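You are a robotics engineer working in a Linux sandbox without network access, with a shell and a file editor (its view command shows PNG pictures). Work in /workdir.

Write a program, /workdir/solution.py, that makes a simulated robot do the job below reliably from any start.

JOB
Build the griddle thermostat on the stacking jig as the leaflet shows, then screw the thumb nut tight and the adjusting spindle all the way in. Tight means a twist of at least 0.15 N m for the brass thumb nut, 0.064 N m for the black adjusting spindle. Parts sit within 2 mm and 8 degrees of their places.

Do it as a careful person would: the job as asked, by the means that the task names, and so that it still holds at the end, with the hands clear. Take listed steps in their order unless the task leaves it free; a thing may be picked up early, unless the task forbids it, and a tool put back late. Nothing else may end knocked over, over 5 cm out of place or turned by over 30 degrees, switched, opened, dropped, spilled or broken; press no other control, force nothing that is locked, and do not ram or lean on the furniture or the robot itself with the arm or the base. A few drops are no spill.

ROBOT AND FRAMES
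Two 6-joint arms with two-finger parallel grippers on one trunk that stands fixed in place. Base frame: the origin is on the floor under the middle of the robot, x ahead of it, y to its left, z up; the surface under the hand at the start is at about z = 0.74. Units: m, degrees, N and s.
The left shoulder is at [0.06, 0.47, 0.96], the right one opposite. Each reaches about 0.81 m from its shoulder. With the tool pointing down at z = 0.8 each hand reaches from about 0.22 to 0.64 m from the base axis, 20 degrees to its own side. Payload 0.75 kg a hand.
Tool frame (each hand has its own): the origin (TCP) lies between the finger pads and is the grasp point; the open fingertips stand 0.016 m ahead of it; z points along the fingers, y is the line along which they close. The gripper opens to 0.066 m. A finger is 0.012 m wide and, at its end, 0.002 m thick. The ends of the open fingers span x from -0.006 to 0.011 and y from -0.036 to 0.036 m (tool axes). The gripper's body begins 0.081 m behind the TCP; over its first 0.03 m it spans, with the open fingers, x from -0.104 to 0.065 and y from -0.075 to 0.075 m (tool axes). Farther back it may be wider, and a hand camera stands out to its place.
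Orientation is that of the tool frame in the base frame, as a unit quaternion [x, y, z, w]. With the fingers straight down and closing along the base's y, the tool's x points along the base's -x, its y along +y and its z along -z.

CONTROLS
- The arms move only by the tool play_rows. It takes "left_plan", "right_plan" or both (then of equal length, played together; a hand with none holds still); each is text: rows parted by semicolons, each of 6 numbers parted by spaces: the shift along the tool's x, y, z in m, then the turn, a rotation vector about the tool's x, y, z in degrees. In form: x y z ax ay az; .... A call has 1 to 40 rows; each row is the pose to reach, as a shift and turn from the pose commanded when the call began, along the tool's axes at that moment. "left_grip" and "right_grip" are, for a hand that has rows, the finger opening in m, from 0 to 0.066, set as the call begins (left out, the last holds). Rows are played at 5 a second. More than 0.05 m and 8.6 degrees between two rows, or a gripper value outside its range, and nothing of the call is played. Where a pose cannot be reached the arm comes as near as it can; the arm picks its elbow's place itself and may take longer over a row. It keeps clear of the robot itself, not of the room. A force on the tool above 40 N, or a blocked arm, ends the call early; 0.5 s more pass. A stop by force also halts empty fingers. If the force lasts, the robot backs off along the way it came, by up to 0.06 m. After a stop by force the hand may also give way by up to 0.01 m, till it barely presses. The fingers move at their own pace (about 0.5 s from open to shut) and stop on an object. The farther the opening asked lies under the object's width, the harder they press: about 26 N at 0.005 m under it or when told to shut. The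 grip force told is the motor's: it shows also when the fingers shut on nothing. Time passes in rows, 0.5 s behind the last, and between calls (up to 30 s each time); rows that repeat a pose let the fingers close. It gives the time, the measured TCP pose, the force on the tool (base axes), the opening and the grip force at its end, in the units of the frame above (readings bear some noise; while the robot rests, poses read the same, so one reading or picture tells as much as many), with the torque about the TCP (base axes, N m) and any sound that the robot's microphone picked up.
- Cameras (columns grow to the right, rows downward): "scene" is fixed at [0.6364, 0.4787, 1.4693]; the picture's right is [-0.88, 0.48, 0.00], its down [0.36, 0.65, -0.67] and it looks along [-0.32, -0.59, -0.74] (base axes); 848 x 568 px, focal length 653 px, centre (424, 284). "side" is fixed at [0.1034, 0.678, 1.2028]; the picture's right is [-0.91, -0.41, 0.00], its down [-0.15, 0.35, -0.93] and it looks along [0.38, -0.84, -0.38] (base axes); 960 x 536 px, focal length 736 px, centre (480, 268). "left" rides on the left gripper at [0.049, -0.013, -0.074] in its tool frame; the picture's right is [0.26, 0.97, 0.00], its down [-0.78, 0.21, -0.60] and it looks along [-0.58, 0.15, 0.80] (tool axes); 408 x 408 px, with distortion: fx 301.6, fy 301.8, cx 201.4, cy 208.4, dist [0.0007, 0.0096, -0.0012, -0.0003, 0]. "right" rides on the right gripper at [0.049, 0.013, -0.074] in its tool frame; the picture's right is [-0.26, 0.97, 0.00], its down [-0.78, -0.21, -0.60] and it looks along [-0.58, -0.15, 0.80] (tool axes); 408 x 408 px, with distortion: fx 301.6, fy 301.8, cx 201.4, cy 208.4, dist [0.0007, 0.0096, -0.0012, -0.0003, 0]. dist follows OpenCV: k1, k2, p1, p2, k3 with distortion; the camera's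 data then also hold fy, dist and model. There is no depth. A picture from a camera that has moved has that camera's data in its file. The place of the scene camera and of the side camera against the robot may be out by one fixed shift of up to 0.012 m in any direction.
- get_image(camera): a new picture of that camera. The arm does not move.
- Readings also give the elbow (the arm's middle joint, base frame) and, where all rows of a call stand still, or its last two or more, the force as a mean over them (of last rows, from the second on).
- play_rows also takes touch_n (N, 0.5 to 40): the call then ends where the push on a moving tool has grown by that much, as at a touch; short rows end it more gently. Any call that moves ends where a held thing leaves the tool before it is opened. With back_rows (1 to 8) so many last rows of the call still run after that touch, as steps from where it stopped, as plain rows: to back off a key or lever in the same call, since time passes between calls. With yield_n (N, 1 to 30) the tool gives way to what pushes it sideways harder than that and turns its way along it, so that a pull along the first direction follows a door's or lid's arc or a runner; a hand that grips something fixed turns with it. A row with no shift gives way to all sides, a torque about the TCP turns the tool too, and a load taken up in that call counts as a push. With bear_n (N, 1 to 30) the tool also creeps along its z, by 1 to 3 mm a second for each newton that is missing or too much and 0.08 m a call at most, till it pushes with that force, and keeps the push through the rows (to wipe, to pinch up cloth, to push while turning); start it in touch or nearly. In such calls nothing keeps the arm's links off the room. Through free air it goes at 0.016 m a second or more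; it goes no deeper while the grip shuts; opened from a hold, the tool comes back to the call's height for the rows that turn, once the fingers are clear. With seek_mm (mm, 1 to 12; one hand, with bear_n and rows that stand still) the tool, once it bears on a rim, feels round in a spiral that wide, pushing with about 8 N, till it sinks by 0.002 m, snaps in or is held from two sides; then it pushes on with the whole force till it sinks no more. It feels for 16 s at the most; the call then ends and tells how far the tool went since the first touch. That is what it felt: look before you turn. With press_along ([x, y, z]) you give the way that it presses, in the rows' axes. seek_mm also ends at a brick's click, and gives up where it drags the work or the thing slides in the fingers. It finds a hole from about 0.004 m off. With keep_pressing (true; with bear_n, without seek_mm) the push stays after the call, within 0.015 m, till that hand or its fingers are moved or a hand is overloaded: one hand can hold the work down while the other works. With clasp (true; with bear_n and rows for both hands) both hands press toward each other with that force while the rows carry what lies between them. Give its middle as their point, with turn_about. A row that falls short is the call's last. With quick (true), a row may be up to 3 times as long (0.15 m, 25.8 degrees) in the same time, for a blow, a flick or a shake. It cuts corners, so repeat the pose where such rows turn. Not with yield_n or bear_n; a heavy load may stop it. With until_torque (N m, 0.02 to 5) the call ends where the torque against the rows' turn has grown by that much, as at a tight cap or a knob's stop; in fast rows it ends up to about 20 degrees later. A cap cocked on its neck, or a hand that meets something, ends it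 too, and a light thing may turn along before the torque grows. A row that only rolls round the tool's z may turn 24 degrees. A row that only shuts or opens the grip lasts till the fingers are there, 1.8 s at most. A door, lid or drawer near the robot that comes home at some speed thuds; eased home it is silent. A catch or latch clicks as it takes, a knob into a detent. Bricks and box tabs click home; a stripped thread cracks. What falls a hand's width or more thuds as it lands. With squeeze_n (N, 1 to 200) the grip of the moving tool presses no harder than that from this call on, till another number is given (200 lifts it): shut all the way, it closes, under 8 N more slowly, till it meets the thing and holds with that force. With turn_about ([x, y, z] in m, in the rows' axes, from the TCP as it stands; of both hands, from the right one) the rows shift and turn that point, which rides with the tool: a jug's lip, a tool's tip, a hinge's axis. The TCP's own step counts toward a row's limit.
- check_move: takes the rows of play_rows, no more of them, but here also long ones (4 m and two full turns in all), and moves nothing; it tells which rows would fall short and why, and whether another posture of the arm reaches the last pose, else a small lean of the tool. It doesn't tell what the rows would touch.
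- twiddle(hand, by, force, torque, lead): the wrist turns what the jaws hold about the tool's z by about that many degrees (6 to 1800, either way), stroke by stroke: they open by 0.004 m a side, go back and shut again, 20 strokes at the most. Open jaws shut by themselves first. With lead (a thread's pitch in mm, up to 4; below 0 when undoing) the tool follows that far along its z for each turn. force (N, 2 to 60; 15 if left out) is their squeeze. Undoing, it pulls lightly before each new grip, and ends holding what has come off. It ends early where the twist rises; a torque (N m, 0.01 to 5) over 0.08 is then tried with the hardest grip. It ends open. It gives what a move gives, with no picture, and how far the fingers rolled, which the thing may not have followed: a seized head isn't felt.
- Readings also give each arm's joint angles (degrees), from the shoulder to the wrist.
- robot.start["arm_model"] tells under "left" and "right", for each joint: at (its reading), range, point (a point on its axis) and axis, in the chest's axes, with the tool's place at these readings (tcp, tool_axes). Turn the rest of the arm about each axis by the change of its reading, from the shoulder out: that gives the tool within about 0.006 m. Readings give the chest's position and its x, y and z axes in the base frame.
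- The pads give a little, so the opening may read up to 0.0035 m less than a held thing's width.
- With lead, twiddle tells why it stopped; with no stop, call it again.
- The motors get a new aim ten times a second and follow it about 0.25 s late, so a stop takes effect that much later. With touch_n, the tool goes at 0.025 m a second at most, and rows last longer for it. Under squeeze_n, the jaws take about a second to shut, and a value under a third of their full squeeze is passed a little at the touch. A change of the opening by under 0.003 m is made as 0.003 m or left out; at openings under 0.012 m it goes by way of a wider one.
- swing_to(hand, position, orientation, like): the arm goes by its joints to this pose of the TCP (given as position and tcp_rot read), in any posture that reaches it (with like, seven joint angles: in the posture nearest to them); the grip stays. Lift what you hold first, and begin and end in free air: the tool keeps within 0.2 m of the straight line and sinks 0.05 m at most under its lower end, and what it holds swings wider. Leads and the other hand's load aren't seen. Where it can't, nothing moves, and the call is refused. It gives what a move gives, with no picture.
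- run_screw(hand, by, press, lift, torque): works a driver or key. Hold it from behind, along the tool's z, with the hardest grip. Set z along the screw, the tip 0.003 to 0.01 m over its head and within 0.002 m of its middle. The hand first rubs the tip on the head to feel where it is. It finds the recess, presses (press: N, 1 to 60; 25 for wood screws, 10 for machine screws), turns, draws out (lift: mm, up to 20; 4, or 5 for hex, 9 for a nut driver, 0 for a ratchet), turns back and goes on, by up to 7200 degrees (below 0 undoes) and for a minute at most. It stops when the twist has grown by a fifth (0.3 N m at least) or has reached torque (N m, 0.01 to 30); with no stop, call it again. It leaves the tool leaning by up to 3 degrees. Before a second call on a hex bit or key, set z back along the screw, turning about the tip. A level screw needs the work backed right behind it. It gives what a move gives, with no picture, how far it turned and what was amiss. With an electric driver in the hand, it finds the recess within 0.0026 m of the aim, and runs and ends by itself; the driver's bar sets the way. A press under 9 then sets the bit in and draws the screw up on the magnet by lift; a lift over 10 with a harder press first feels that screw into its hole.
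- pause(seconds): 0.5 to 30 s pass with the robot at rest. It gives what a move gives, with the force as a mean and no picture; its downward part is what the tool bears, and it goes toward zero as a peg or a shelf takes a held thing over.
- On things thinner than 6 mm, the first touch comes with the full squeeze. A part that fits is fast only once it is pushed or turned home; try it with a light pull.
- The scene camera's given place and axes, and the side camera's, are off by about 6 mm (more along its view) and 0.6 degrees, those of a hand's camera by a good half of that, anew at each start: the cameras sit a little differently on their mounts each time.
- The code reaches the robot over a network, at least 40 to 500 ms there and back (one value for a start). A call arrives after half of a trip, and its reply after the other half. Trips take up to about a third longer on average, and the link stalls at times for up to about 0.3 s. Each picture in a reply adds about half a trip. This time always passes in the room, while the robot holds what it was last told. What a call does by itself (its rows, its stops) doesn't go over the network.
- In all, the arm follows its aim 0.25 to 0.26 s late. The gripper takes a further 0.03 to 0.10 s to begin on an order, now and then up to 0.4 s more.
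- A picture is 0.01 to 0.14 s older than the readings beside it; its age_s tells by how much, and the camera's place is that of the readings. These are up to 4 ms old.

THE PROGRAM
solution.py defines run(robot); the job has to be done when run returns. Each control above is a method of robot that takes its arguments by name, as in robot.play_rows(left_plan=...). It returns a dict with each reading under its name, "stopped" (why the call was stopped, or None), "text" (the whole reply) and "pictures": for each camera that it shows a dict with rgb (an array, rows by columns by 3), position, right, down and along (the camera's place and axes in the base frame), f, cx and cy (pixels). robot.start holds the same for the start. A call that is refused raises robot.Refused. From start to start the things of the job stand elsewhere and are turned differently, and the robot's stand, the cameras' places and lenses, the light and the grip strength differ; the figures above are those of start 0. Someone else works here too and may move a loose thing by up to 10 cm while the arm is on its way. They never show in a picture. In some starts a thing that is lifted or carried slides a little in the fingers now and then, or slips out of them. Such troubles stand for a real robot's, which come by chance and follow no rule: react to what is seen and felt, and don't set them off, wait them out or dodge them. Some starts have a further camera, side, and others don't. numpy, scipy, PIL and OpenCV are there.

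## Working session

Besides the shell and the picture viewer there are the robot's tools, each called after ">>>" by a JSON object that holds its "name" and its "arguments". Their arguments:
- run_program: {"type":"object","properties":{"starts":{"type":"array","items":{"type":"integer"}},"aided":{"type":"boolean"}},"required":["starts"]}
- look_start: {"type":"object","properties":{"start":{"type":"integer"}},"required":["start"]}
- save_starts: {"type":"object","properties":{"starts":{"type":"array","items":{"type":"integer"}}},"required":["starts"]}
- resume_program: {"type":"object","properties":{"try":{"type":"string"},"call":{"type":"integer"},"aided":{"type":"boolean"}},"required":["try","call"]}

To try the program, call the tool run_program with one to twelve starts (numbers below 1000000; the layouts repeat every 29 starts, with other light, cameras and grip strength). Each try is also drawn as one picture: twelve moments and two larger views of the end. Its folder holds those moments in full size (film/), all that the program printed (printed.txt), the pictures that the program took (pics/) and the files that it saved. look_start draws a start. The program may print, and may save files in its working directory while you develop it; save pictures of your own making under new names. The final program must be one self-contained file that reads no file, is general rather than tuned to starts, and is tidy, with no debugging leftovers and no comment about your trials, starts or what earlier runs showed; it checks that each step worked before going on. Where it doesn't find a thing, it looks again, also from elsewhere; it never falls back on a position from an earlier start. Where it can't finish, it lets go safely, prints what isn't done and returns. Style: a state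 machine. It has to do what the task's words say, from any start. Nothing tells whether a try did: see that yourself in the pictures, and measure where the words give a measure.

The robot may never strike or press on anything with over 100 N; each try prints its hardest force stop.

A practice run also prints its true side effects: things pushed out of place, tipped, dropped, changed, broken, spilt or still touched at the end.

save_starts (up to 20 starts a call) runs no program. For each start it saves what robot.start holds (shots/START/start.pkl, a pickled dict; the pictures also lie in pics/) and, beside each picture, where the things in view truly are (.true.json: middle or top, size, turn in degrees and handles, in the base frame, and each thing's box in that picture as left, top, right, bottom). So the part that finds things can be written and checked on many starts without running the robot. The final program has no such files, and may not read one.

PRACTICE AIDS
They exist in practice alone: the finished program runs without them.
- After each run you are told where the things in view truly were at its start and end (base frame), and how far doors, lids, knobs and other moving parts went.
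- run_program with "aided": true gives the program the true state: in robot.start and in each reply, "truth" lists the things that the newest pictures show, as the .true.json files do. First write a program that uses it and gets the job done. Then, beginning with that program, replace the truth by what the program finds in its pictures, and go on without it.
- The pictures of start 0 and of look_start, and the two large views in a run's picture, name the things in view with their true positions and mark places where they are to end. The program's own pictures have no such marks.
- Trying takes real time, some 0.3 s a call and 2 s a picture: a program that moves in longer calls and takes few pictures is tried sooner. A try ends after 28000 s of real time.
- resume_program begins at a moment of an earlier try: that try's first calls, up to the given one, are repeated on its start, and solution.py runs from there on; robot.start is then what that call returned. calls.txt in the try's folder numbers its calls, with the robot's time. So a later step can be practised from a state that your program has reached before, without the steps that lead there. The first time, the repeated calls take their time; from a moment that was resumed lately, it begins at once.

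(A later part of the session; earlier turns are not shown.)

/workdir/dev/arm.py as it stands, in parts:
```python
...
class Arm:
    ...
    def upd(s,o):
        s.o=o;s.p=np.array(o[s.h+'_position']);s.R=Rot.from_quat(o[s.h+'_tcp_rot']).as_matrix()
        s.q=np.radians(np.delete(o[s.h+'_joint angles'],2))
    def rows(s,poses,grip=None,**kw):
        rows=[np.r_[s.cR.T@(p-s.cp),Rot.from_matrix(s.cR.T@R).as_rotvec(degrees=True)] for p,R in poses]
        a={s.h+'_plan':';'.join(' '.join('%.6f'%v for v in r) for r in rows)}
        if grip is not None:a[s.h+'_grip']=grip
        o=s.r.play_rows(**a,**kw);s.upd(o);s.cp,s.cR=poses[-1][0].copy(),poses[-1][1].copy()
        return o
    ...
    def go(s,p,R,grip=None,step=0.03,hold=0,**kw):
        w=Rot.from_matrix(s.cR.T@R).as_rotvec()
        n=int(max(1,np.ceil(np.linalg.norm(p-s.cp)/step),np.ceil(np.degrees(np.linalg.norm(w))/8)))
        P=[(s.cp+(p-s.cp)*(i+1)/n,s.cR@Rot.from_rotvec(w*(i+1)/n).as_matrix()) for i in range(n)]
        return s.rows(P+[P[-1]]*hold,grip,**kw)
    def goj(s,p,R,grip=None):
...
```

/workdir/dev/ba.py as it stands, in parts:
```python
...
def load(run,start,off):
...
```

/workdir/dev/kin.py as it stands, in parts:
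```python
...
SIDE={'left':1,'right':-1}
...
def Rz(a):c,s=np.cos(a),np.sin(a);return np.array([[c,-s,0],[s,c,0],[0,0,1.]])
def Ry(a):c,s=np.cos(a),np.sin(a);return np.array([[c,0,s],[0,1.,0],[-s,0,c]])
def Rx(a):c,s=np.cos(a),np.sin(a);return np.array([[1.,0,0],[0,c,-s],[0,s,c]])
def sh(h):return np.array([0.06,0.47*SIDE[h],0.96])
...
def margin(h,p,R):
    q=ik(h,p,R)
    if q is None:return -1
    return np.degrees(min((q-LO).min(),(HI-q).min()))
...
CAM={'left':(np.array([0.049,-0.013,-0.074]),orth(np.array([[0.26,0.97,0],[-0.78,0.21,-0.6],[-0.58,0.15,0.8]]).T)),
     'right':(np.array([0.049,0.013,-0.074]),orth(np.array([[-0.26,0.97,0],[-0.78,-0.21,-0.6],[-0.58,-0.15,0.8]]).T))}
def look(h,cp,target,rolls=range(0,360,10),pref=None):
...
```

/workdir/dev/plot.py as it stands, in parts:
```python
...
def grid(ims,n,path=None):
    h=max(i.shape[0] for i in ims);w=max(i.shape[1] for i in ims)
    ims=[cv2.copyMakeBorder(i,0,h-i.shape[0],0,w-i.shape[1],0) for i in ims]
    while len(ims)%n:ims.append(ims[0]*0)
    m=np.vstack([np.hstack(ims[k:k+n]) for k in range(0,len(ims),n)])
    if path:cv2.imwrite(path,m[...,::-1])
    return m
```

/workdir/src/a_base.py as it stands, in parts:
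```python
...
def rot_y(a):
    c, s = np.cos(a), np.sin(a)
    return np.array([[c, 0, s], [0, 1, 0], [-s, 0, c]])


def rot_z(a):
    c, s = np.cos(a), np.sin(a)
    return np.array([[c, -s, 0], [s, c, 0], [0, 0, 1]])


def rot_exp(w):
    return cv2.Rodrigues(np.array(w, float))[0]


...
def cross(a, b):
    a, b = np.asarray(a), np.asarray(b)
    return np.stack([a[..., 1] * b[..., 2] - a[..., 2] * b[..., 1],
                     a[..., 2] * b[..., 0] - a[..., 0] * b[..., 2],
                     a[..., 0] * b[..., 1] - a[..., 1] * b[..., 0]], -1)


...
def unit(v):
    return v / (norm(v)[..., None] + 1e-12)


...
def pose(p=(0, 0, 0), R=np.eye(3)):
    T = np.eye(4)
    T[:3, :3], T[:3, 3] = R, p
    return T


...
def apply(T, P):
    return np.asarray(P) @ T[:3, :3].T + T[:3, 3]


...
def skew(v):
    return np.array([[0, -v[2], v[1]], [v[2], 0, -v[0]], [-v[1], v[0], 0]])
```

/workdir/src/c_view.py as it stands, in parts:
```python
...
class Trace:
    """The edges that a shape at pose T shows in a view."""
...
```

View /workdir/v/a.png

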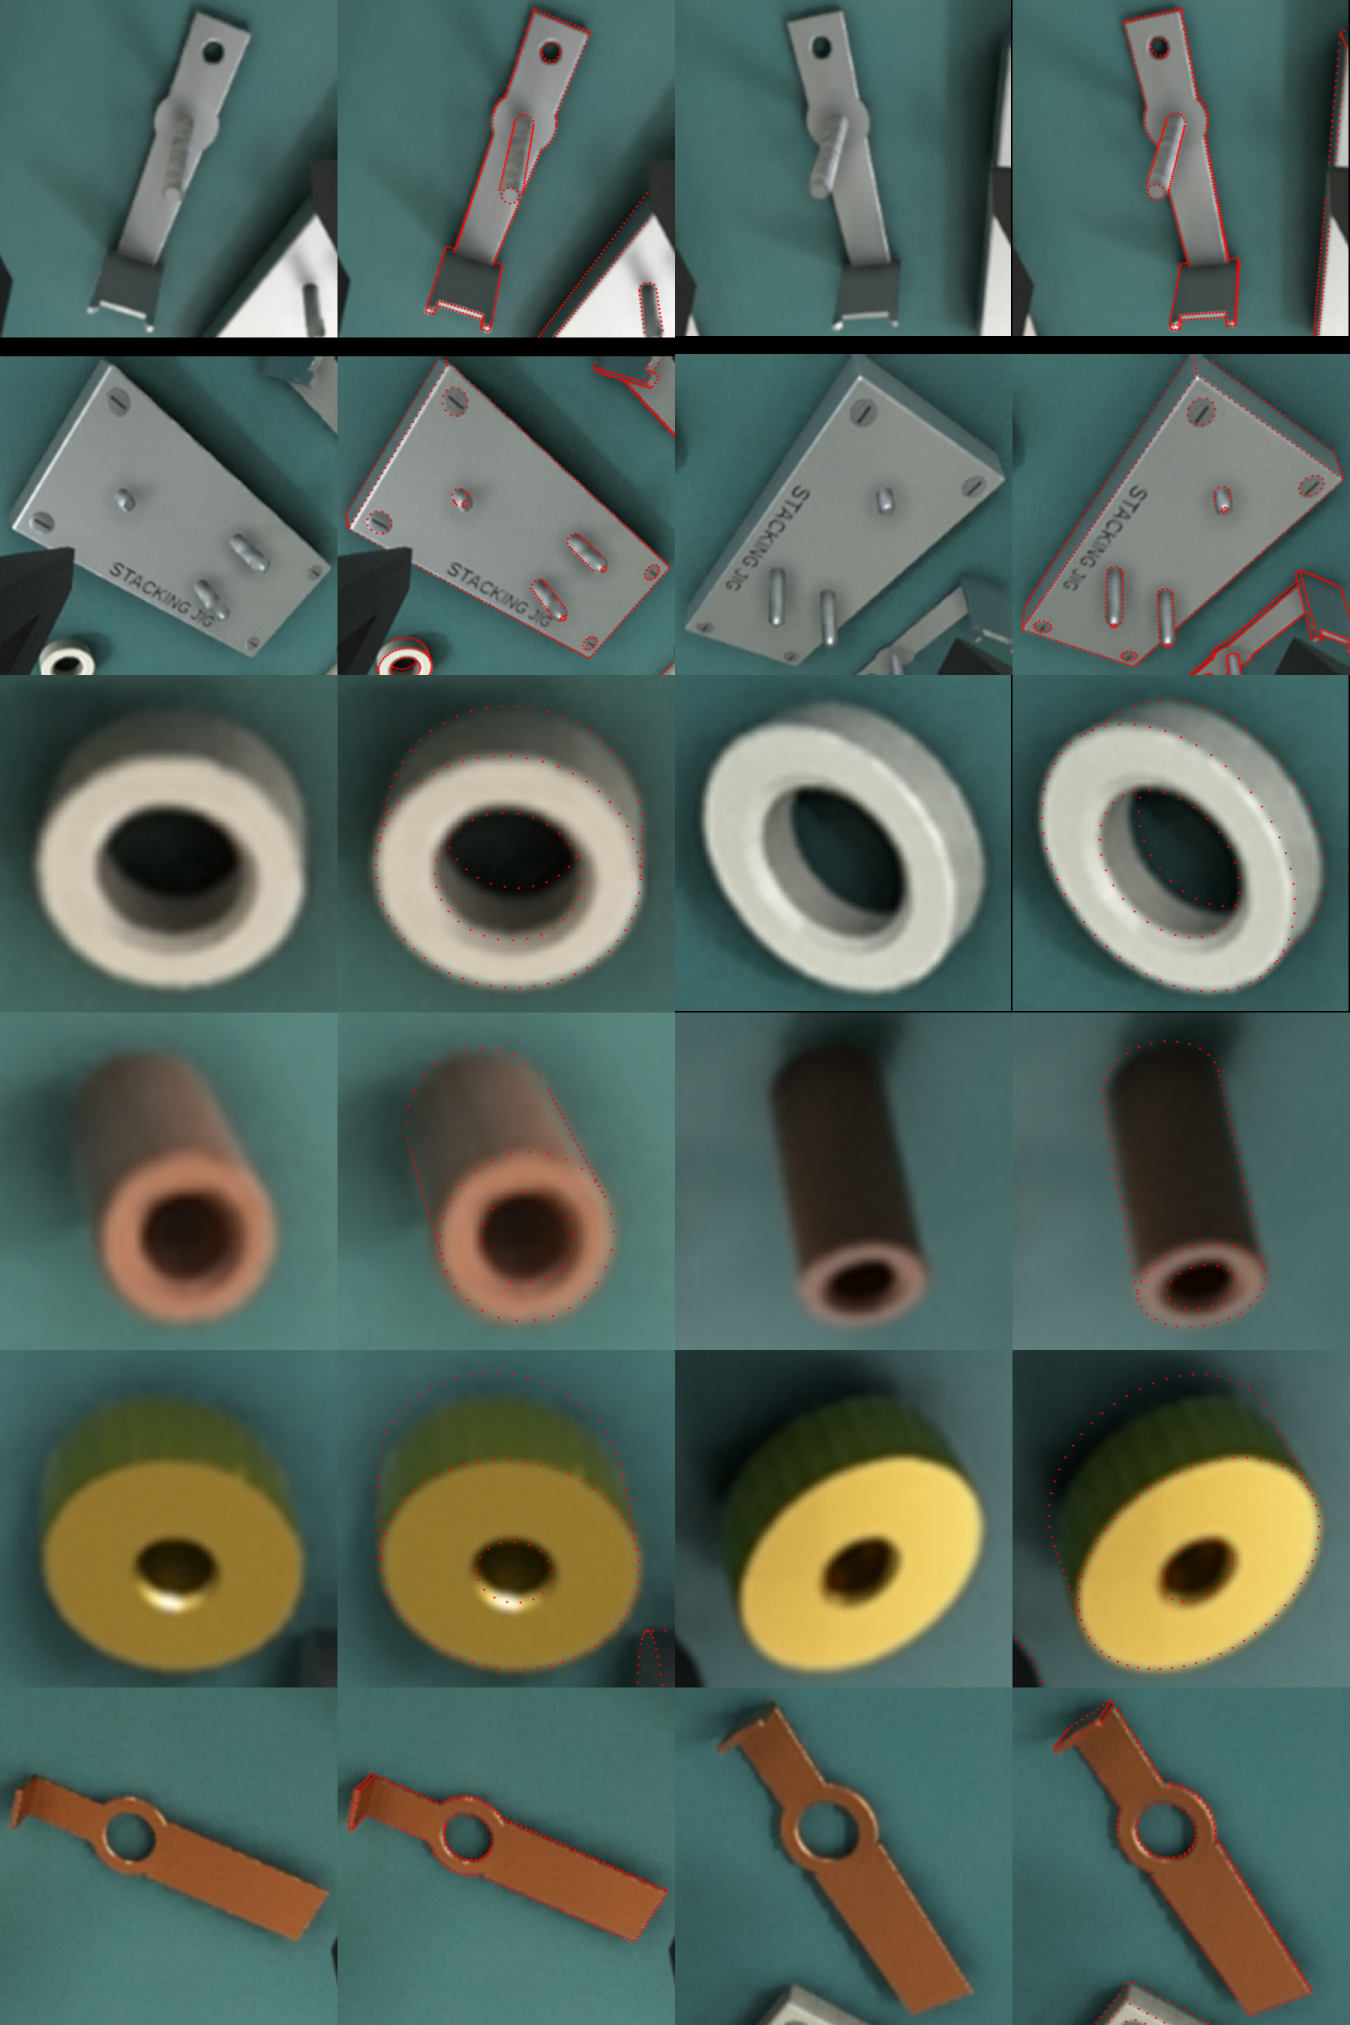

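```bash
cd /workdir/dev && cat > kf.py <<'EOF'
from ba import *
sets,par=pickle.load(open('ba3.pkl','rb'))
print({k:v for k,v in sets[0][0][0].l['pic'].items() if k!='rgb'});print(sets[0][0][0].l['o']['text'])
MASS=None
def frames(h,q):
    s=kin.SIDE[h];A=rot_z(-s*q[0]);o=kin.sh(h);e=o+A@rot_y(q[1]+kin.OFF)[:,2]*kin.L1
    B=A@rot_y(q[1]+q[2]);w=e+B[:,2]*kin.L2;C=B@rot_z(-s*q[3]);D=C@rot_y(q[4]);R=D@rot_z(-s*q[5])
    return np.array([o,o,e,e,w,w]),np.array([-s*UP,A[:,1],A[:,1],-s*B[:,2],C[:,1],-s*D[:,2]]),pose(w+R[:,2]*kin.L3,R)
def torque(h,q):
    O,A,T=frames(h,q);o,e,w=O[0],O[2],O[4]
    ms=[(0.8,o+(e-o)*0.7,2),(0.7,e+(w-e)*0.6,4),(0.75,apply(T,[0,0,-0.115]),6)]
    return np.array([sum(A[j]@cross(c-O[j],[0,0,-9.81*m]) for m,c,n in ms if j<n) for j in range(6)])
if __name__=='__main__':
  for si,(V,O) in enumerate(sets):
    for h in('left','right'):
        W=[v for v in V if v.l['h']==h]
        Ms=np.array([gap(inv(pose(v.l['p'],v.l['R']))@v.Tr,pose(*kin.CAM[h])) for v in W]);print(si,h,'mount',Ms.mean(0)*[1e3,1e3,1e3,57.3,57.3,57.3],Ms.std(0)*[1e3,1e3,1e3,57.3,57.3,57.3])
        for v in W:v.tau=torque(h,v.l['q']);v.L=np.linalg.cholesky(np.linalg.inv(np.linalg.inv(v.H)+np.diag(np.array([.3*MM]*3+[0.1*DEG]*3)**2))).T
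        for mode in(0,1,2,3):
            def pred(x,v):
                q=v.l['q'];d=x[:6]+(mode>0)*x[12:18]*v.tau+(mode==2)*x[18:24]*np.tanh(v.tau/0.05)+(mode==3)*x[18:24]*(q-[0.8,0.7,1,0,1.2,0])
                return frames(h,q+d)[2]@inv(frames(h,q)[2])@v.Tr@pose(x[6:9],rot_exp(x[9:12]))
            res=lambda x:np.concatenate([v.L@gap(pred(x,v),v.T) for v in W]+[x/np.array([3*DEG]*6+[4*MM]*3+[.5*DEG]*3+[1*DEG]*6+[1*DEG]*6)])
            r=least_squares(res,np.zeros(24),loss='soft_l1',x_scale=0.01);x=r.x
            E=np.array([gap(pred(x,v),v.T) for v in W])
            print(' mode',mode,'cost %.0f'%r.cost,'off',x[:6]/DEG,'mnt',x[6:9]/MM,x[9:12]/DEG,'\n     k',x[12:18]/DEG,x[18:]/DEG,'rms',np.median(np.abs(E),0)*1.48*[1e3,1e3,1e3,57.3,57.3,57.3])
EOF
time python kf.py
```

```text
{'position': array([ 0.57, -0.1 ,  0.91]), 'right': array([-0.09, -0.93, -0.37]), 'down': array([-0.78, -0.16,  0.6 ]), 'along': array([-0.61,  0.34, -0.71]), 'f': 301.6, 'cx': 201.4, 'cy': 208.4, 'fy': 301.8, 'dist': array([ 0.  ,  0.01, -0.  , -0.  ,  0.  ]), 'model': 'radial', 'age_s': 0.109}
t: 11.2
left_position: [0.2997, 0.4504, 0.9984]
left_tcp_rot: [-0.002, 1.0, -0.007, -0.003]
left_ft_force: [4.2, -0.6, 0.5]
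left_torque: [0.09, 0.04, 0.01]
left_opening: 0.066
left_gripper_force: 0.1
left_joint angles: [4.0, -20.9, 0.0, 123.1, 0.9, 78.2, 4.0]
left_elbow: [0.008, 0.474, 1.2609]
right_position: [0.5195, -0.0673, 0.8485]
right_tcp_rot: [0.978, 0.087, 0.003, -0.188]
right_ft_force: [0.5, 1.6, 2.3]
right_torque: [-0.03, 0.02, 0.0]
right_opening: 0.066
right_gripper_force: 0.0
right_joint angles: [35.3, 52.9, 0.0, 48.4, 19.9, 68.2, -160.7]
right_elbow: [0.2851, -0.3109, 1.093]
right joints allow a turn about the tool's z of: [330.0, -10.0]
chest position: [-0.0001, -0.0003, 0.9601]
chest axes: [[1.0, 0.0, 0.0], [0.0, 1.0, 0.0], [0.0, 0.0, 1.0]]
0 left mount [-0.35  0.26  0.47 -0.12  0.11  0.13] [0.64 0.76 0.35 0.07 0.06 0.05]
 mode 0 cost 83 off [-1.6  -0.6   0.72  4.85 -0.59 -5.15] mnt [3.06 4.36 2.28] [-0.21  0.1   0.19] 
     k [0. 0. 0. 0. 0. 0.] [0. 0. 0. 0. 0. 0.] rms [0.89 1.32 0.8  0.15 0.09 0.1 ]
 mode 1 cost 67 off [-1.61 -0.19 -0.7   4.85 -0.61 -5.2 ] mnt [3.07 3.83 2.83] [-0.2   0.1   0.15] 
     k [ 0.   -0.07  0.5   0.58 -0.68  0.  ] [0. 0. 0. 0. 0. 0.] rms [0.65 1.18 0.86 0.2  0.1  0.08]
 mode 2 cost 67 off [-1.61 -0.15 -0.73  4.85 -0.62 -5.2 ] mnt [3.04 3.77 2.91] [-0.21  0.1   0.15] 
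     k [-0.   -0.08  0.55  0.64 -1.09 -0.  ] [ 0.   -0.02 -0.08 -0.01  0.06  0.  ] rms [0.79 1.14 0.85 0.19 0.11 0.09]
 mode 3 cost 44 off [-1.62 -0.19  1.48  4.87 -0.69 -5.25] mnt [2.88 3.26 3.73] [-0.15  0.13  0.13] 
     k [-0.   -0.09 -0.07 -0.24 -0.91  0.  ] [ 0.37 -0.3  -0.89 -0.21 -0.7   0.04] rms [0.43 0.53 0.68 0.17 0.12 0.12]
0 right mount [-0.44 -0.06  0.69  0.11  0.13 -0.08] [0.75 0.74 0.38 0.08 0.07 0.05]
 mode 0 cost 399 off [ 0.91 -1.38  2.34  0.08 -4.63  0.17] mnt [-0.18 -2.12  1.55] [-0.03 -0.45 -0.2 ] 
     k [0. 0. 0. 0. 0. 0.] [0. 0. 0. 0. 0. 0.] rms [1.52 3.1  0.65 0.26 0.28 0.23]
 mode 1 cost 337 off [ 0.92 -2.61  1.81  0.07 -4.49  0.26] mnt [-0.27 -3.93  3.73] [-0.07 -0.4  -0.24] 
     k [-0.    0.1   0.25  1.65  0.03  0.  ] [0. 0. 0. 0. 0. 0.] rms [1.   3.11 0.72 0.36 0.2  0.1 ]
 mode 2 cost 332 off [ 0.93 -2.37  1.68  0.06 -4.5   0.28] mnt [-0.29 -3.86  3.67] [-0.07 -0.39 -0.24] 
     k [ 0.    0.09  0.24  0.38 -0.69 -0.  ] [ 0.   -0.21  0.16  0.2   0.11  0.  ] rms [0.86 3.17 0.7  0.31 0.21 0.07]
 mode 3 cost 253 off [ 0.87 -3.14  6.63  0.08 -4.7   0.3 ] mnt [ 0.22 -3.68  3.59] [-0.05 -0.35 -0.38] 
     k [-0.    0.16 -1.05 -0.07  0.29  0.  ] [ 0.79 -1.39 -1.87 -0.59 -0.84  0.09] rms [0.95 1.85 0.69 0.28 0.29 0.13]
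1 left mount [-0.43  0.23  0.78 -0.11  0.08  0.1 ] [0.61 0.56 0.35 0.1  0.06 0.04]
 mode 0 cost 29 off [ 0.23  0.16 -0.51 -0.56  0.82  1.79] mnt [-1.46 -1.48 -3.94] [0.16 0.58 0.25] 
     k [0. 0. 0. 0. 0. 0.] [0. 0. 0. 0. 0. 0.] rms [0.57 0.43 0.47 0.07 0.2  0.07]
 mode 1 cost 24 off [ 0.23  0.23  0.08 -0.57  0.9   1.81] mnt [-1.43 -1.17 -4.33] [0.14 0.56 0.26] 
     k [-0.    0.01 -0.23 -0.06 -0.03  0.  ] [0. 0. 0. 0. 0. 0.] rms [0.45 0.3  0.54 0.09 0.16 0.05]
 mode 2 cost 24 off [ 0.23  0.2   0.07 -0.57  0.9   1.81] mnt [-1.43 -1.18 -4.3 ] [0.14 0.56 0.26] 
     k [-0.    0.01 -0.23 -0.28 -0.02  0.  ] [-0.    0.02  0.01  0.04  0.    0.  ] rms [0.47 0.3  0.53 0.08 0.16 0.06]
 mode 3 cost 22 off [ 0.23  0.35 -1.02 -0.58  0.97  1.82] mnt [-1.43 -1.3  -4.16] [0.14 0.57 0.25] 
     k [ 0.   -0.01  0.08 -0.33 -0.27 -0.  ] [-0.    0.26  0.32 -0.19  0.05 -0.  ] rms [0.4  0.25 0.62 0.08 0.17 0.08]
1 right mount [-0.46 -0.07  0.73  0.11  0.11 -0.1 ] [0.57 0.55 0.32 0.06 0.06 0.05]
 mode 0 cost 242 off [-0.35 -0.63  1.08  1.64 -1.77 -0.16] mnt [1.08 2.56 0.39] [0.04 0.   0.14] 
     k [0. 0. 0. 0. 0. 0.] [0. 0. 0. 0. 0. 0.] rms [1.72 1.56 0.31 0.18 0.37 0.1 ]
 mode 1 cost 186 off [-0.32 -0.69 -0.52  1.6  -1.83 -0.06] mnt [0.93 1.19 1.43] [0.04 0.03 0.08] 
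     k [ 0.   -0.04  0.63  1.01 -0.48  0.  ] [0. 0. 0. 0. 0. 0.] rms [1.01 1.41 0.74 0.21 0.24 0.06]
 mode 2 cost 181 off [-0.32 -0.61 -0.55  1.6  -1.84 -0.05] mnt [0.88 1.16 1.47] [0.04 0.04 0.08] 
     k [ 0.   -0.05  0.66  0.64 -1.62  0.  ] [ 0.   -0.07 -0.06  0.06  0.19  0.  ] rms [1.03 1.4  0.73 0.2  0.23 0.07]
 mode 3 cost 119 off [-0.27 -0.84  3.04  1.62 -1.89 -0.04] mnt [1.1  1.2  1.96] [0.07 0.06 0.06] 
     k [-0.   -0.04 -0.39  0.16  0.72  0.  ] [ 0.47 -0.38 -1.04 -0.28 -0.26  0.03] rms [0.77 0.68 0.38 0.17 0.32 0.14]
real	0m24.357s
user	0m23.980s
sys	0m0.122s
```

```bash
cd /workdir/dev && cat > kf2.py <<'EOF'
from kf import *
np.set_printoptions(precision=5);print({k:v for k,v in sets[0][0][0].l['pic'].items() if k!='rgb'});np.set_printoptions(precision=2)
for si,(V,O) in enumerate(sets):
    rec=pickle.load(open('/workdir/runs/008_start%d/rec.pkl'%(si*6),'rb'))
    for v,r in zip(V,rec):v.rec=r
    for h in('right','left'):
        W=[v for v in V if v.l['h']==h]
        for v in W:
            v.tau=torque(h,v.l['q']);v.L=np.linalg.cholesky(np.linalg.inv(np.linalg.inv(v.H)+np.diag(np.array([.2*MM]*3+[0.06*DEG]*3)**2))).T
            q=v.l['q'];Oo,A,T=frames(h,q);c=v.Tr[:3,3];J=np.c_[cross(A,c-Oo),A].T;v.J=J;R=v.Tr[:3,:3]
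            Z=np.zeros((3,3));I=np.eye(3)
            v.F=dict(off=J*3*DEG,mnt=np.block([[R*4*MM,Z],[Z,R*.5*DEG]]),grav=J*v.tau*DEG,gain=J*(q-[0.8,0.7,1,0,1.2,0])*DEG,
              base=np.block([[I*3*MM,-skew(c-Oo[0])*.5*DEG],[Z,I*.5*DEG]]),link=np.r_[np.array([unit(Oo[2]-Oo[0]),unit(Oo[4]-Oo[2])]).T*2*MM,np.zeros((3,2))],
              dirn=J*np.tanh((v.rec[3]-v.rec[1])/0.01)*.3*DEG,cmd=J*np.tanh((v.rec[2]-v.rec[3])/0.002)*.3*DEG,
              sin=np.c_[J*np.sin(q),J*np.cos(q)]*.5*DEG,sin2=np.c_[J*np.sin(2*q),J*np.cos(2*q)]*.5*DEG)
            v.y=gap(v.T,v.Tr);v.y2=np.zeros(6)
        for keys in(['off','mnt'],)+tuple(['off','mnt',k] for k in('grav','gain','base','link','dirn','cmd','sin','sin2'))+(['off','mnt','grav','base','link'],['off','mnt','grav','gain','base','link','dirn']):
            for it in range(3):
                A=np.concatenate([v.L@np.concatenate([v.F[k] for k in keys],1) for v in W]);b=np.concatenate([v.L@(v.y-v.y2) for v in W]);w=np.ones(len(b))
                for k in range(5):
                    H=A.T@(A*w[:,None])+np.eye(A.shape[1]);x=np.linalg.solve(H,A.T@(w*b));w=1/np.sqrt(1+(A@x-b)**2/4)
                for v in W:
                    q=v.l['q'];v.y2=gap(frames(h,q+x[:6]*3*DEG)[2]@inv(frames(h,q)[2])@v.Tr@pose(x[6:9]*4*MM,rot_exp(x[9:12]*.5*DEG)),v.Tr)-np.c_[v.F['off'],v.F['mnt']]@x[:12]
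            E=np.array([v.y-v.y2-np.concatenate([v.F[k] for k in keys],1)@x for v in W])
            print(si,h,keys[2:],'cost %.0f'%((w*(A@x-b)**2).sum()+x@x),np.median(np.abs(E),0)*1.48*[1e3,1e3,1e3,57.3,57.3,57.3],x[12:])
EOF
time python kf2.py | tail -46
```

```text
chest axes: [[1.0, 0.0, 0.0], [0.0, 1.0, 0.0], [0.0, 0.0, 1.0]]
{'position': array([ 0.5706, -0.098 ,  0.9135]), 'right': array([-0.0863, -0.9266, -0.366 ]), 'down': array([-0.7842, -0.1635,  0.5986]), 'along': array([-0.6145,  0.3387, -0.7126]), 'f': 301.6, 'cx': 201.4, 'cy': 208.4, 'fy': 301.8, 'dist': array([ 0.0007,  0.0096, -0.0012, -0.0003,  0.    ]), 'model': 'radial', 'age_s': 0.109}
0 right [] cost 1282 [1.53 3.13 0.69 0.24 0.31 0.2 ] []
0 right ['grav'] cost 1068 [1.15 2.98 0.78 0.34 0.2  0.1 ] [ 0.    0.09  0.29  1.94 -0.1  -0.  ]
0 right ['gain'] cost 868 [0.98 2.08 0.52 0.32 0.22 0.14] [ 0.82 -0.23 -0.88 -0.66 -0.41  0.09]
0 right ['base'] cost 130 [0.42 0.27 0.44 0.1  0.05 0.06] [-4.26  0.1   0.91 -0.24  0.92 -0.  ]
0 right ['link'] cost 904 [1.08 2.67 0.44 0.24 0.19 0.12] [-1.25 -2.03]
0 right ['dirn'] cost 1216 [1.77 2.7  0.71 0.28 0.31 0.13] [-0.87 -0.92 -1.21 -0.1   0.15  0.59]
0 right ['cmd'] cost 1166 [1.61 2.88 0.82 0.25 0.42 0.17] [ 0.18 -0.29  0.06  0.6   0.46  0.73]
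0 right ['sin'] cost 868 [0.99 2.07 0.45 0.29 0.24 0.15] [ 2.74  0.68 -1.77 -1.34 -0.7   0.32  0.7   1.36  1.44  2.1   0.55 -0.06]
0 right ['sin2'] cost 865 [0.86 2.25 0.52 0.32 0.27 0.22] [ 1.08  1.42  0.57 -0.99  0.21 -0.21 -0.66  0.4   1.21  0.7   0.53 -0.05]
0 right ['grav', 'base', 'link'] cost 108 [0.33 0.22 0.4  0.08 0.08 0.05] [ 0.   -0.    0.01  0.45 -0.16 -0.   -4.12  0.25  0.84 -0.22  0.89 -0.   -0.12 -0.17]
0 right ['grav', 'gain', 'base', 'link', 'dirn'] cost 103 [0.33 0.23 0.41 0.09 0.07 0.05] [ 0.    0.02  0.02  0.21  0.49 -0.    0.08 -0.04  0.22 -0.12  0.4   0.   -4.01  0.38  0.66 -0.11  0.81 -0.    0.03 -0.76  0.   -0.27  0.6  -0.08  0.13 -0.03]
0 left [] cost 273 [0.88 1.24 0.77 0.18 0.1  0.08] []
0 left ['grav'] cost 227 [0.58 1.2  0.94 0.22 0.12 0.06] [ 0.   -0.07  0.5   0.59 -0.62 -0.  ]
0 left ['gain'] cost 155 [0.46 0.51 0.81 0.22 0.19 0.12] [ 0.4  -0.43 -0.56 -0.2  -0.23  0.04]
0 left ['base'] cost 74 [0.41 0.34 0.48 0.14 0.13 0.05] [-0.72  0.85  0.17 -0.2   0.44  0.09]
0 left ['link'] cost 179 [0.53 0.87 0.86 0.15 0.21 0.06] [-0.76 -0.72]
0 left ['dirn'] cost 255 [0.9  1.08 0.71 0.2  0.1  0.06] [-0.47 -0.14  1.64 -0.36  0.02  0.09]
0 left ['cmd'] cost 231 [0.9  0.98 0.83 0.23 0.1  0.15] [-0.   -0.13  1.07  0.45 -0.37  0.06]
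0 left ['sin'] cost 146 [0.43 0.44 0.88 0.15 0.2  0.11] [ 0.87 -0.44 -1.   -0.31 -0.27  0.17 -0.26  0.81  0.89  1.32  0.31 -0.02]
0 left ['sin2'] cost 146 [0.52 0.46 0.82 0.21 0.24 0.07] [ 0.19  0.43  0.39 -0.35  0.32 -0.06 -0.41  0.46  0.62  0.47  0.12  0.03]
0 left ['grav', 'base', 'link'] cost 72 [0.38 0.3  0.48 0.13 0.14 0.05] [ 0.   -0.02  0.12  0.02 -0.06 -0.   -0.89  1.03  0.05 -0.42  0.24  0.09  0.34  0.2 ]
0 left ['grav', 'gain', 'base', 'link', 'dirn'] cost 67 [0.4  0.28 0.52 0.11 0.16 0.04] [ 0.    0.06 -0.09 -0.13  0.42 -0.    0.09 -0.38 -0.03 -0.11  0.23  0.01 -0.7   0.91 -0.21 -0.47  0.16  0.09  0.47 -0.25 -0.19 -0.36  0.64  0.05  0.01  0.03]
1 right [] cost 789 [1.81 1.56 0.39 0.21 0.51 0.07] []
1 right ['grav'] cost 592 [1.29 1.33 0.79 0.2  0.3  0.06] [ 0.   -0.03  0.58  1.02 -0.48  0.  ]
1 right ['gain'] cost 408 [0.82 0.79 0.46 0.19 0.31 0.13] [ 0.47 -0.37 -0.67 -0.34 -0.27  0.03]
1 right ['base'] cost 74 [0.29 0.26 0.32 0.09 0.08 0.06] [-2.07 -0.47  0.06  0.04  0.   -0.03]
1 right ['link'] cost 361 [0.36 1.   0.45 0.11 0.12 0.08] [-1.21 -1.28]
1 right ['dirn'] cost 719 [1.74 1.52 0.33 0.18 0.42 0.06] [ 0.39 -0.23 -0.16  0.01  1.73  0.41]
1 right ['cmd'] cost 695 [1.61 1.25 0.59 0.2  0.47 0.09] [ 0.23 -0.18  0.26  0.65  0.05  0.44]
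1 right ['sin'] cost 373 [0.77 0.64 0.42 0.18 0.3  0.12] [ 1.56  0.2  -1.58 -0.74  0.51  0.14  0.39  1.37  1.03 -0.2   0.91  0.01]
1 right ['sin2'] cost 392 [0.81 0.72 0.5  0.19 0.32 0.1 ] [ 0.55  0.24  0.52 -0.52  0.44 -0.07 -0.39  0.36  0.67 -0.08  0.09 -0.  ]
1 right ['grav', 'base', 'link'] cost 71 [0.29 0.26 0.34 0.07 0.1  0.05] [ 0.    0.02 -0.08 -0.16 -0.02  0.   -2.08 -0.47  0.1  -0.01  0.04 -0.03 -0.17  0.11]
1 right ['grav', 'gain', 'base', 'link', 'dirn'] cost 63 [0.31 0.22 0.33 0.07 0.09 0.05] [ 0.    0.02 -0.07 -0.28  0.13  0.    0.04  0.03  0.05 -0.08  0.1   0.   -1.97 -0.44 -0.3   0.01  0.02 -0.03 -0.03 -0.09 -0.02  0.02 -0.13 -0.08  0.21 -0.16]
1 left [] cost 100 [0.59 0.5  0.51 0.1  0.25 0.05] []
1 left ['grav'] cost 82 [0.54 0.29 0.57 0.09 0.21 0.06] [ 0.   -0.01 -0.18 -0.16 -0.07 -0.  ]
1 left ['gain'] cost 72 [0.46 0.24 0.6  0.08 0.2  0.06] [-0.01  0.2   0.31  0.01  0.17 -0.  ]
1 left ['base'] cost 34 [0.28 0.3  0.26 0.07 0.09 0.03] [ 0.36 -0.43 -0.21  0.2   0.92 -0.01]
1 left ['link'] cost 71 [0.39 0.35 0.69 0.09 0.17 0.05] [0.19 0.46]
1 left ['dirn'] cost 98 [0.61 0.44 0.48 0.1  0.24 0.06] [-0.2   0.19 -0.63 -0.08 -0.03 -0.01]
1 left ['cmd'] cost 89 [0.59 0.4  0.54 0.07 0.23 0.05] [ 0.    0.12  0.1  -0.17  0.07 -0.03]
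1 left ['sin'] cost 71 [0.46 0.21 0.57 0.08 0.21 0.06] [ 0.57 -0.2   0.54  0.02  0.22 -0.02  0.62 -0.75 -0.47  0.43 -0.26  0.04]
1 left ['sin2'] cost 69 [0.45 0.23 0.61 0.08 0.22 0.07] [ 0.48 -0.89  0.02  0.07 -0.29  0.05  0.04 -0.17 -0.49  0.29 -0.   -0.03]
1 left ['grav', 'base', 'link'] cost 30 [0.28 0.22 0.22 0.05 0.1  0.02] [ 0.   -0.04  0.06 -0.06 -0.13 -0.    0.13 -0.15 -0.3  -0.06  0.65 -0.01  0.57 -0.11]
1 left ['grav', 'gain', 'base', 'link', 'dirn'] cost 28 [0.33 0.18 0.2  0.05 0.1  0.03] [ 0.   -0.02  0.01 -0.28 -0.05 -0.   -0.04 -0.17 -0.05 -0.14  0.02  0.    0.04 -0.07 -0.23 -0.04  0.65 -0.01  0.74 -0.14 -0.21 -0.12  0.11  0.03 -0.03  0.01]
real	0m1.087s
user	0m1.173s
sys	0m0.088s
```

```bash
cd /workdir
cat > solution.py <<'EOF'
import sys; sys.path.insert(0,'/workdir/dev')
from arm import *
np.set_printoptions(suppress=True,linewidth=200,precision=2)
def run(robot):
    L=Arm(robot,'left');A=Arm(robot,'right');log=[]
    def snap(X,Y,tag):
        X.upd(robot.pause(seconds=0.6));Y.upd(X.o);X.snap(tag);e=X.log[-1];e['op']=Y.p;e['oR']=Y.R;e['oq']=Y.q;log.append(e)
    for X,Y in((L,A),(A,L)):
        s=SIDE[X.h]
        b=look(X.h,np.array([0.43,0.16*s,0.9]),np.array([0.48,0.2*s,0.74]))
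        X.goj(b[1],b[2])
        for g in(0.066,0.05,0.036,0.026,0.018,0.01,0.0):
            X.rows([(X.cp,X.cR)]*4,grip=g);snap(X,Y,'own')
        X.goj(np.array([0.3,0.35*s,1.0]),Ry(np.pi))
    for X,Y in((L,A),(A,L)):
        s=SIDE[X.h]
        Y.goj(np.array([0.3,-0.35*s,1.0]),Ry(np.pi));X.goj(np.array([0.3,0.35*s,1.0]),Ry(np.pi),grip=0.066)
        p=np.array([0.34,-0.03*s,0.9])
        R0=Rx(s*np.radians(20))@Ry(np.pi)
        Y.goj(p,R0,grip=0.03)
        t=p-R0[:,2]*0.02
        b=look(X.h,t+[0,0.15*s,0.07],t);print(b)
        X.goj(b[1],b[2])
        for a in(0,-45,-90,-135,-180,-225,-270):
            R=R0@Rz(np.radians(a*s+(90*s)))
            print(margin(Y.h,p,R))
            if margin(Y.h,p,R)<2:continue
            X.go(b[1]+[0,0.08*s,0],b[2]);Y.goj(p,R);X.go(b[1],b[2]);snap(X,Y,'other')
        X.go(b[1]+[0,0.08*s,0],b[2])
    pickle.dump(log,open('log.pkl','wb'))
EOF
```

```text
(no output)
```

>>> {"name": "run_program", "arguments": {"starts": [0,6]}}

```text
start 0: the program ran to its end; ended at 160 s after 127 calls; force stops 0; side effects: none; picture: runs/009_start0/film.png
truly, at the start (base frame, m): stud bracket middle [0.36, -0.109, 0.762], turned -14.0 degrees; grey bimetal strip middle [0.43, 0.177, 0.762], turned -90.0 degrees; brown ceramic tube middle [0.395, -0.013, 0.753], turned -175.0 degrees; white ceramic ring middle [0.549, -0.11, 0.744], turned 30.0 degrees; brass contact spring middle [0.472, 0.184, 0.762], turned -90.0 degrees; white ceramic ring middle [0.366, -0.159, 0.744], turned 169.0 degrees; copper contact spring middle [0.319, 0.043, 0.746], turned 100.0 degrees; white ceramic ring middle [0.384, -0.309, 0.744], turned -8.0 degrees; steel top bridge middle [0.456, -0.235, 0.763], turned -88.0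 degrees; brass thumb nut middle [0.587, -0.242, 0.746], turned -34.0 degrees; black adjusting spindle middle [0.528, 0.043, 0.749], turned 97.0 degrees; leaflet middle [0.712, 0.025, 0.873], turned -89.0 degrees
truly, at the end (base frame, m): stud bracket middle [0.36, -0.109, 0.762], turned -14.0 degrees; grey bimetal strip middle [0.43, 0.177, 0.762], turned -90.0 degrees; brown ceramic tube middle [0.395, -0.013, 0.753], turned -175.0 degrees; white ceramic ring middle [0.549, -0.11, 0.744], turned 30.0 degrees; brass contact spring middle [0.472, 0.184, 0.762], turned -90.0 degrees; white ceramic ring middle [0.366, -0.159, 0.744], turned 169.0 degrees; copper contact spring middle [0.319, 0.043, 0.746], turned 100.0 degrees; white ceramic ring middle [0.384, -0.309, 0.744], turned -8.0 degrees; steel top bridge middle [0.456, -0.235, 0.763], turned -88.0 degrees; brass thumb nut middle [0.587, -0.242, 0.746], turned -34.0 degrees; black adjusting spindle middle [0.528, 0.043, 0.749], turned 97.0 degrees; leaflet middle [0.712, 0.025, 0.873], turned -89.0 degrees
(np.float64(13.41241128873116), array([0.34, 0.03, 0.95]), array([[ 0.61,  0.73,  0.3 ],
       [ 0.75, -0.42, -0.51],
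       [-0.25,  0.54, -0.81]]), array([ 0.99,  0.24,  1.77,  0.06,  0.5 , -1.23]))
39.590132301278466
43.44349502524311
43.44349502524311
43.44349502524311
43.44349502524311
43.44349502524311
40.40986769872154
(np.float64(13.412411288731162), array([ 0.34, -0.03,  0.95]), array([[ 0.61, -0.73,  0.3 ],
       [-0.75, -0.42,  0.51],
       [-0.25, -0.54, -0.81]]), array([ 0.99,  0.24,  1.77,  0.06,  0.5 , -1.23]))
39.590132301278466
43.44349502524311
43.44349502524311
43.44349502524311
43.44349502524311
43.44349502524311
40.40986769872154

start 6: the program ran to its end; ended at 169 s after 127 calls; force stops 0; side effects: none; picture: runs/009_start6/film.png
truly, at the start (base frame, m): stud bracket middle [0.568, -0.101, 0.762], turned 95.0 degrees; grey bimetal strip middle [0.43, 0.127, 0.762], turned -90.0 degrees; brown ceramic tube middle [0.454, -0.381, 0.753], turned 21.0 degrees; white ceramic ring middle [0.364, -0.01, 0.744], turned -166.0 degrees; brass contact spring middle [0.468, 0.134, 0.762], turned -87.0 degrees; white ceramic ring middle [0.417, -0.062, 0.744], turned 135.0 degrees; copper contact spring middle [0.367, 0.059, 0.746], turned 66.0 degrees; white ceramic ring middle [0.327, -0.101, 0.744], turned 176.0 degrees; steel top bridge middle [0.473, -0.267, 0.763], turned -80.0 degrees; brass thumb nut middle [0.392, -0.19, 0.746], turned 60.0 degrees; black adjusting spindle middle [0.427, -0.169, 0.752], turned -22.0 degrees
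truly, at the end (base frame, m): stud bracket middle [0.568, -0.101, 0.762], turned 95.0 degrees; grey bimetal strip middle [0.43, 0.127, 0.762], turned -90.0 degrees; brown ceramic tube middle [0.454, -0.381, 0.753], turned 21.0 degrees; white ceramic ring middle [0.364, -0.01, 0.744], turned -166.0 degrees; brass contact spring middle [0.468, 0.134, 0.762], turned -87.0 degrees; white ceramic ring middle [0.417, -0.062, 0.744], turned 135.0 degrees; copper contact spring middle [0.367, 0.059, 0.746], turned 66.0 degrees; white ceramic ring middle [0.327, -0.101, 0.744], turned 176.0 degrees; steel top bridge middle [0.473, -0.267, 0.763], turned -80.0 degrees; brass thumb nut middle [0.392, -0.19, 0.746], turned 60.0 degrees; black adjusting spindle middle [0.427, -0.169, 0.752], turned -22.0 degrees; leaflet middle [0.743, -0.08, 0.873], turned -99.0 degrees
(np.float64(13.41241128873116), array([0.34, 0.03, 0.95]), array([[ 0.61,  0.73,  0.3 ],
       [ 0.75, -0.42, -0.51],
       [-0.25,  0.54, -0.81]]), array([ 0.99,  0.24,  1.77,  0.06,  0.5 , -1.23]))
39.590132301278466
43.44349502524311
43.44349502524311
43.44349502524311
43.44349502524311
43.44349502524311
40.40986769872154
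(np.float64(13.412411288731162), array([ 0.34, -0.03,  0.95]), array([[ 0.61, -0.73,  0.3 ],
       [-0.75, -0.42,  0.51],
       [-0.25, -0.54, -0.81]]), array([ 0.99,  0.24,  1.77,  0.06,  0.5 , -1.23]))
39.590132301278466
43.44349502524311
43.44349502524311
43.44349502524311
43.44349502524311
43.44349502524311
40.40986769872154
```

```bash
cd /workdir/dev && python -c "
from geo import *
L=pickle.load(open('/workdir/runs/009_start0/log.pkl','rb'))
g=lambda r:(255*(r/255.)**0.6).astype(np.uint8)
print([(l['tag'],l['o'][l['h']+'_opening']) for l in L])
grid([g(L[i]['pic']['rgb']) for i in (0,3,5,6,7,10,12,13,14,15,16,17,18,19,20,23)],4,'../v/a.png')
"
```

```text
[('own', 0.066), ('own', 0.0499), ('own', 0.036), ('own', 0.0259), ('own', 0.018), ('own', 0.0101), ('own', 0.0), ('own', 0.066), ('own', 0.0499), ('own', 0.036), ('own', 0.0259), ('own', 0.018), ('own', 0.0101), ('own', 0.0), ('other', 0.0658), ('other', 0.0658), ('other', 0.0658), ('other', 0.0658), ('other', 0.0658), ('other', 0.0658), ('other', 0.0658), ('other', 0.066), ('other', 0.066), ('other', 0.0658), ('other', 0.066), ('other', 0.0655), ('other', 0.066), ('other', 0.0658)]
```

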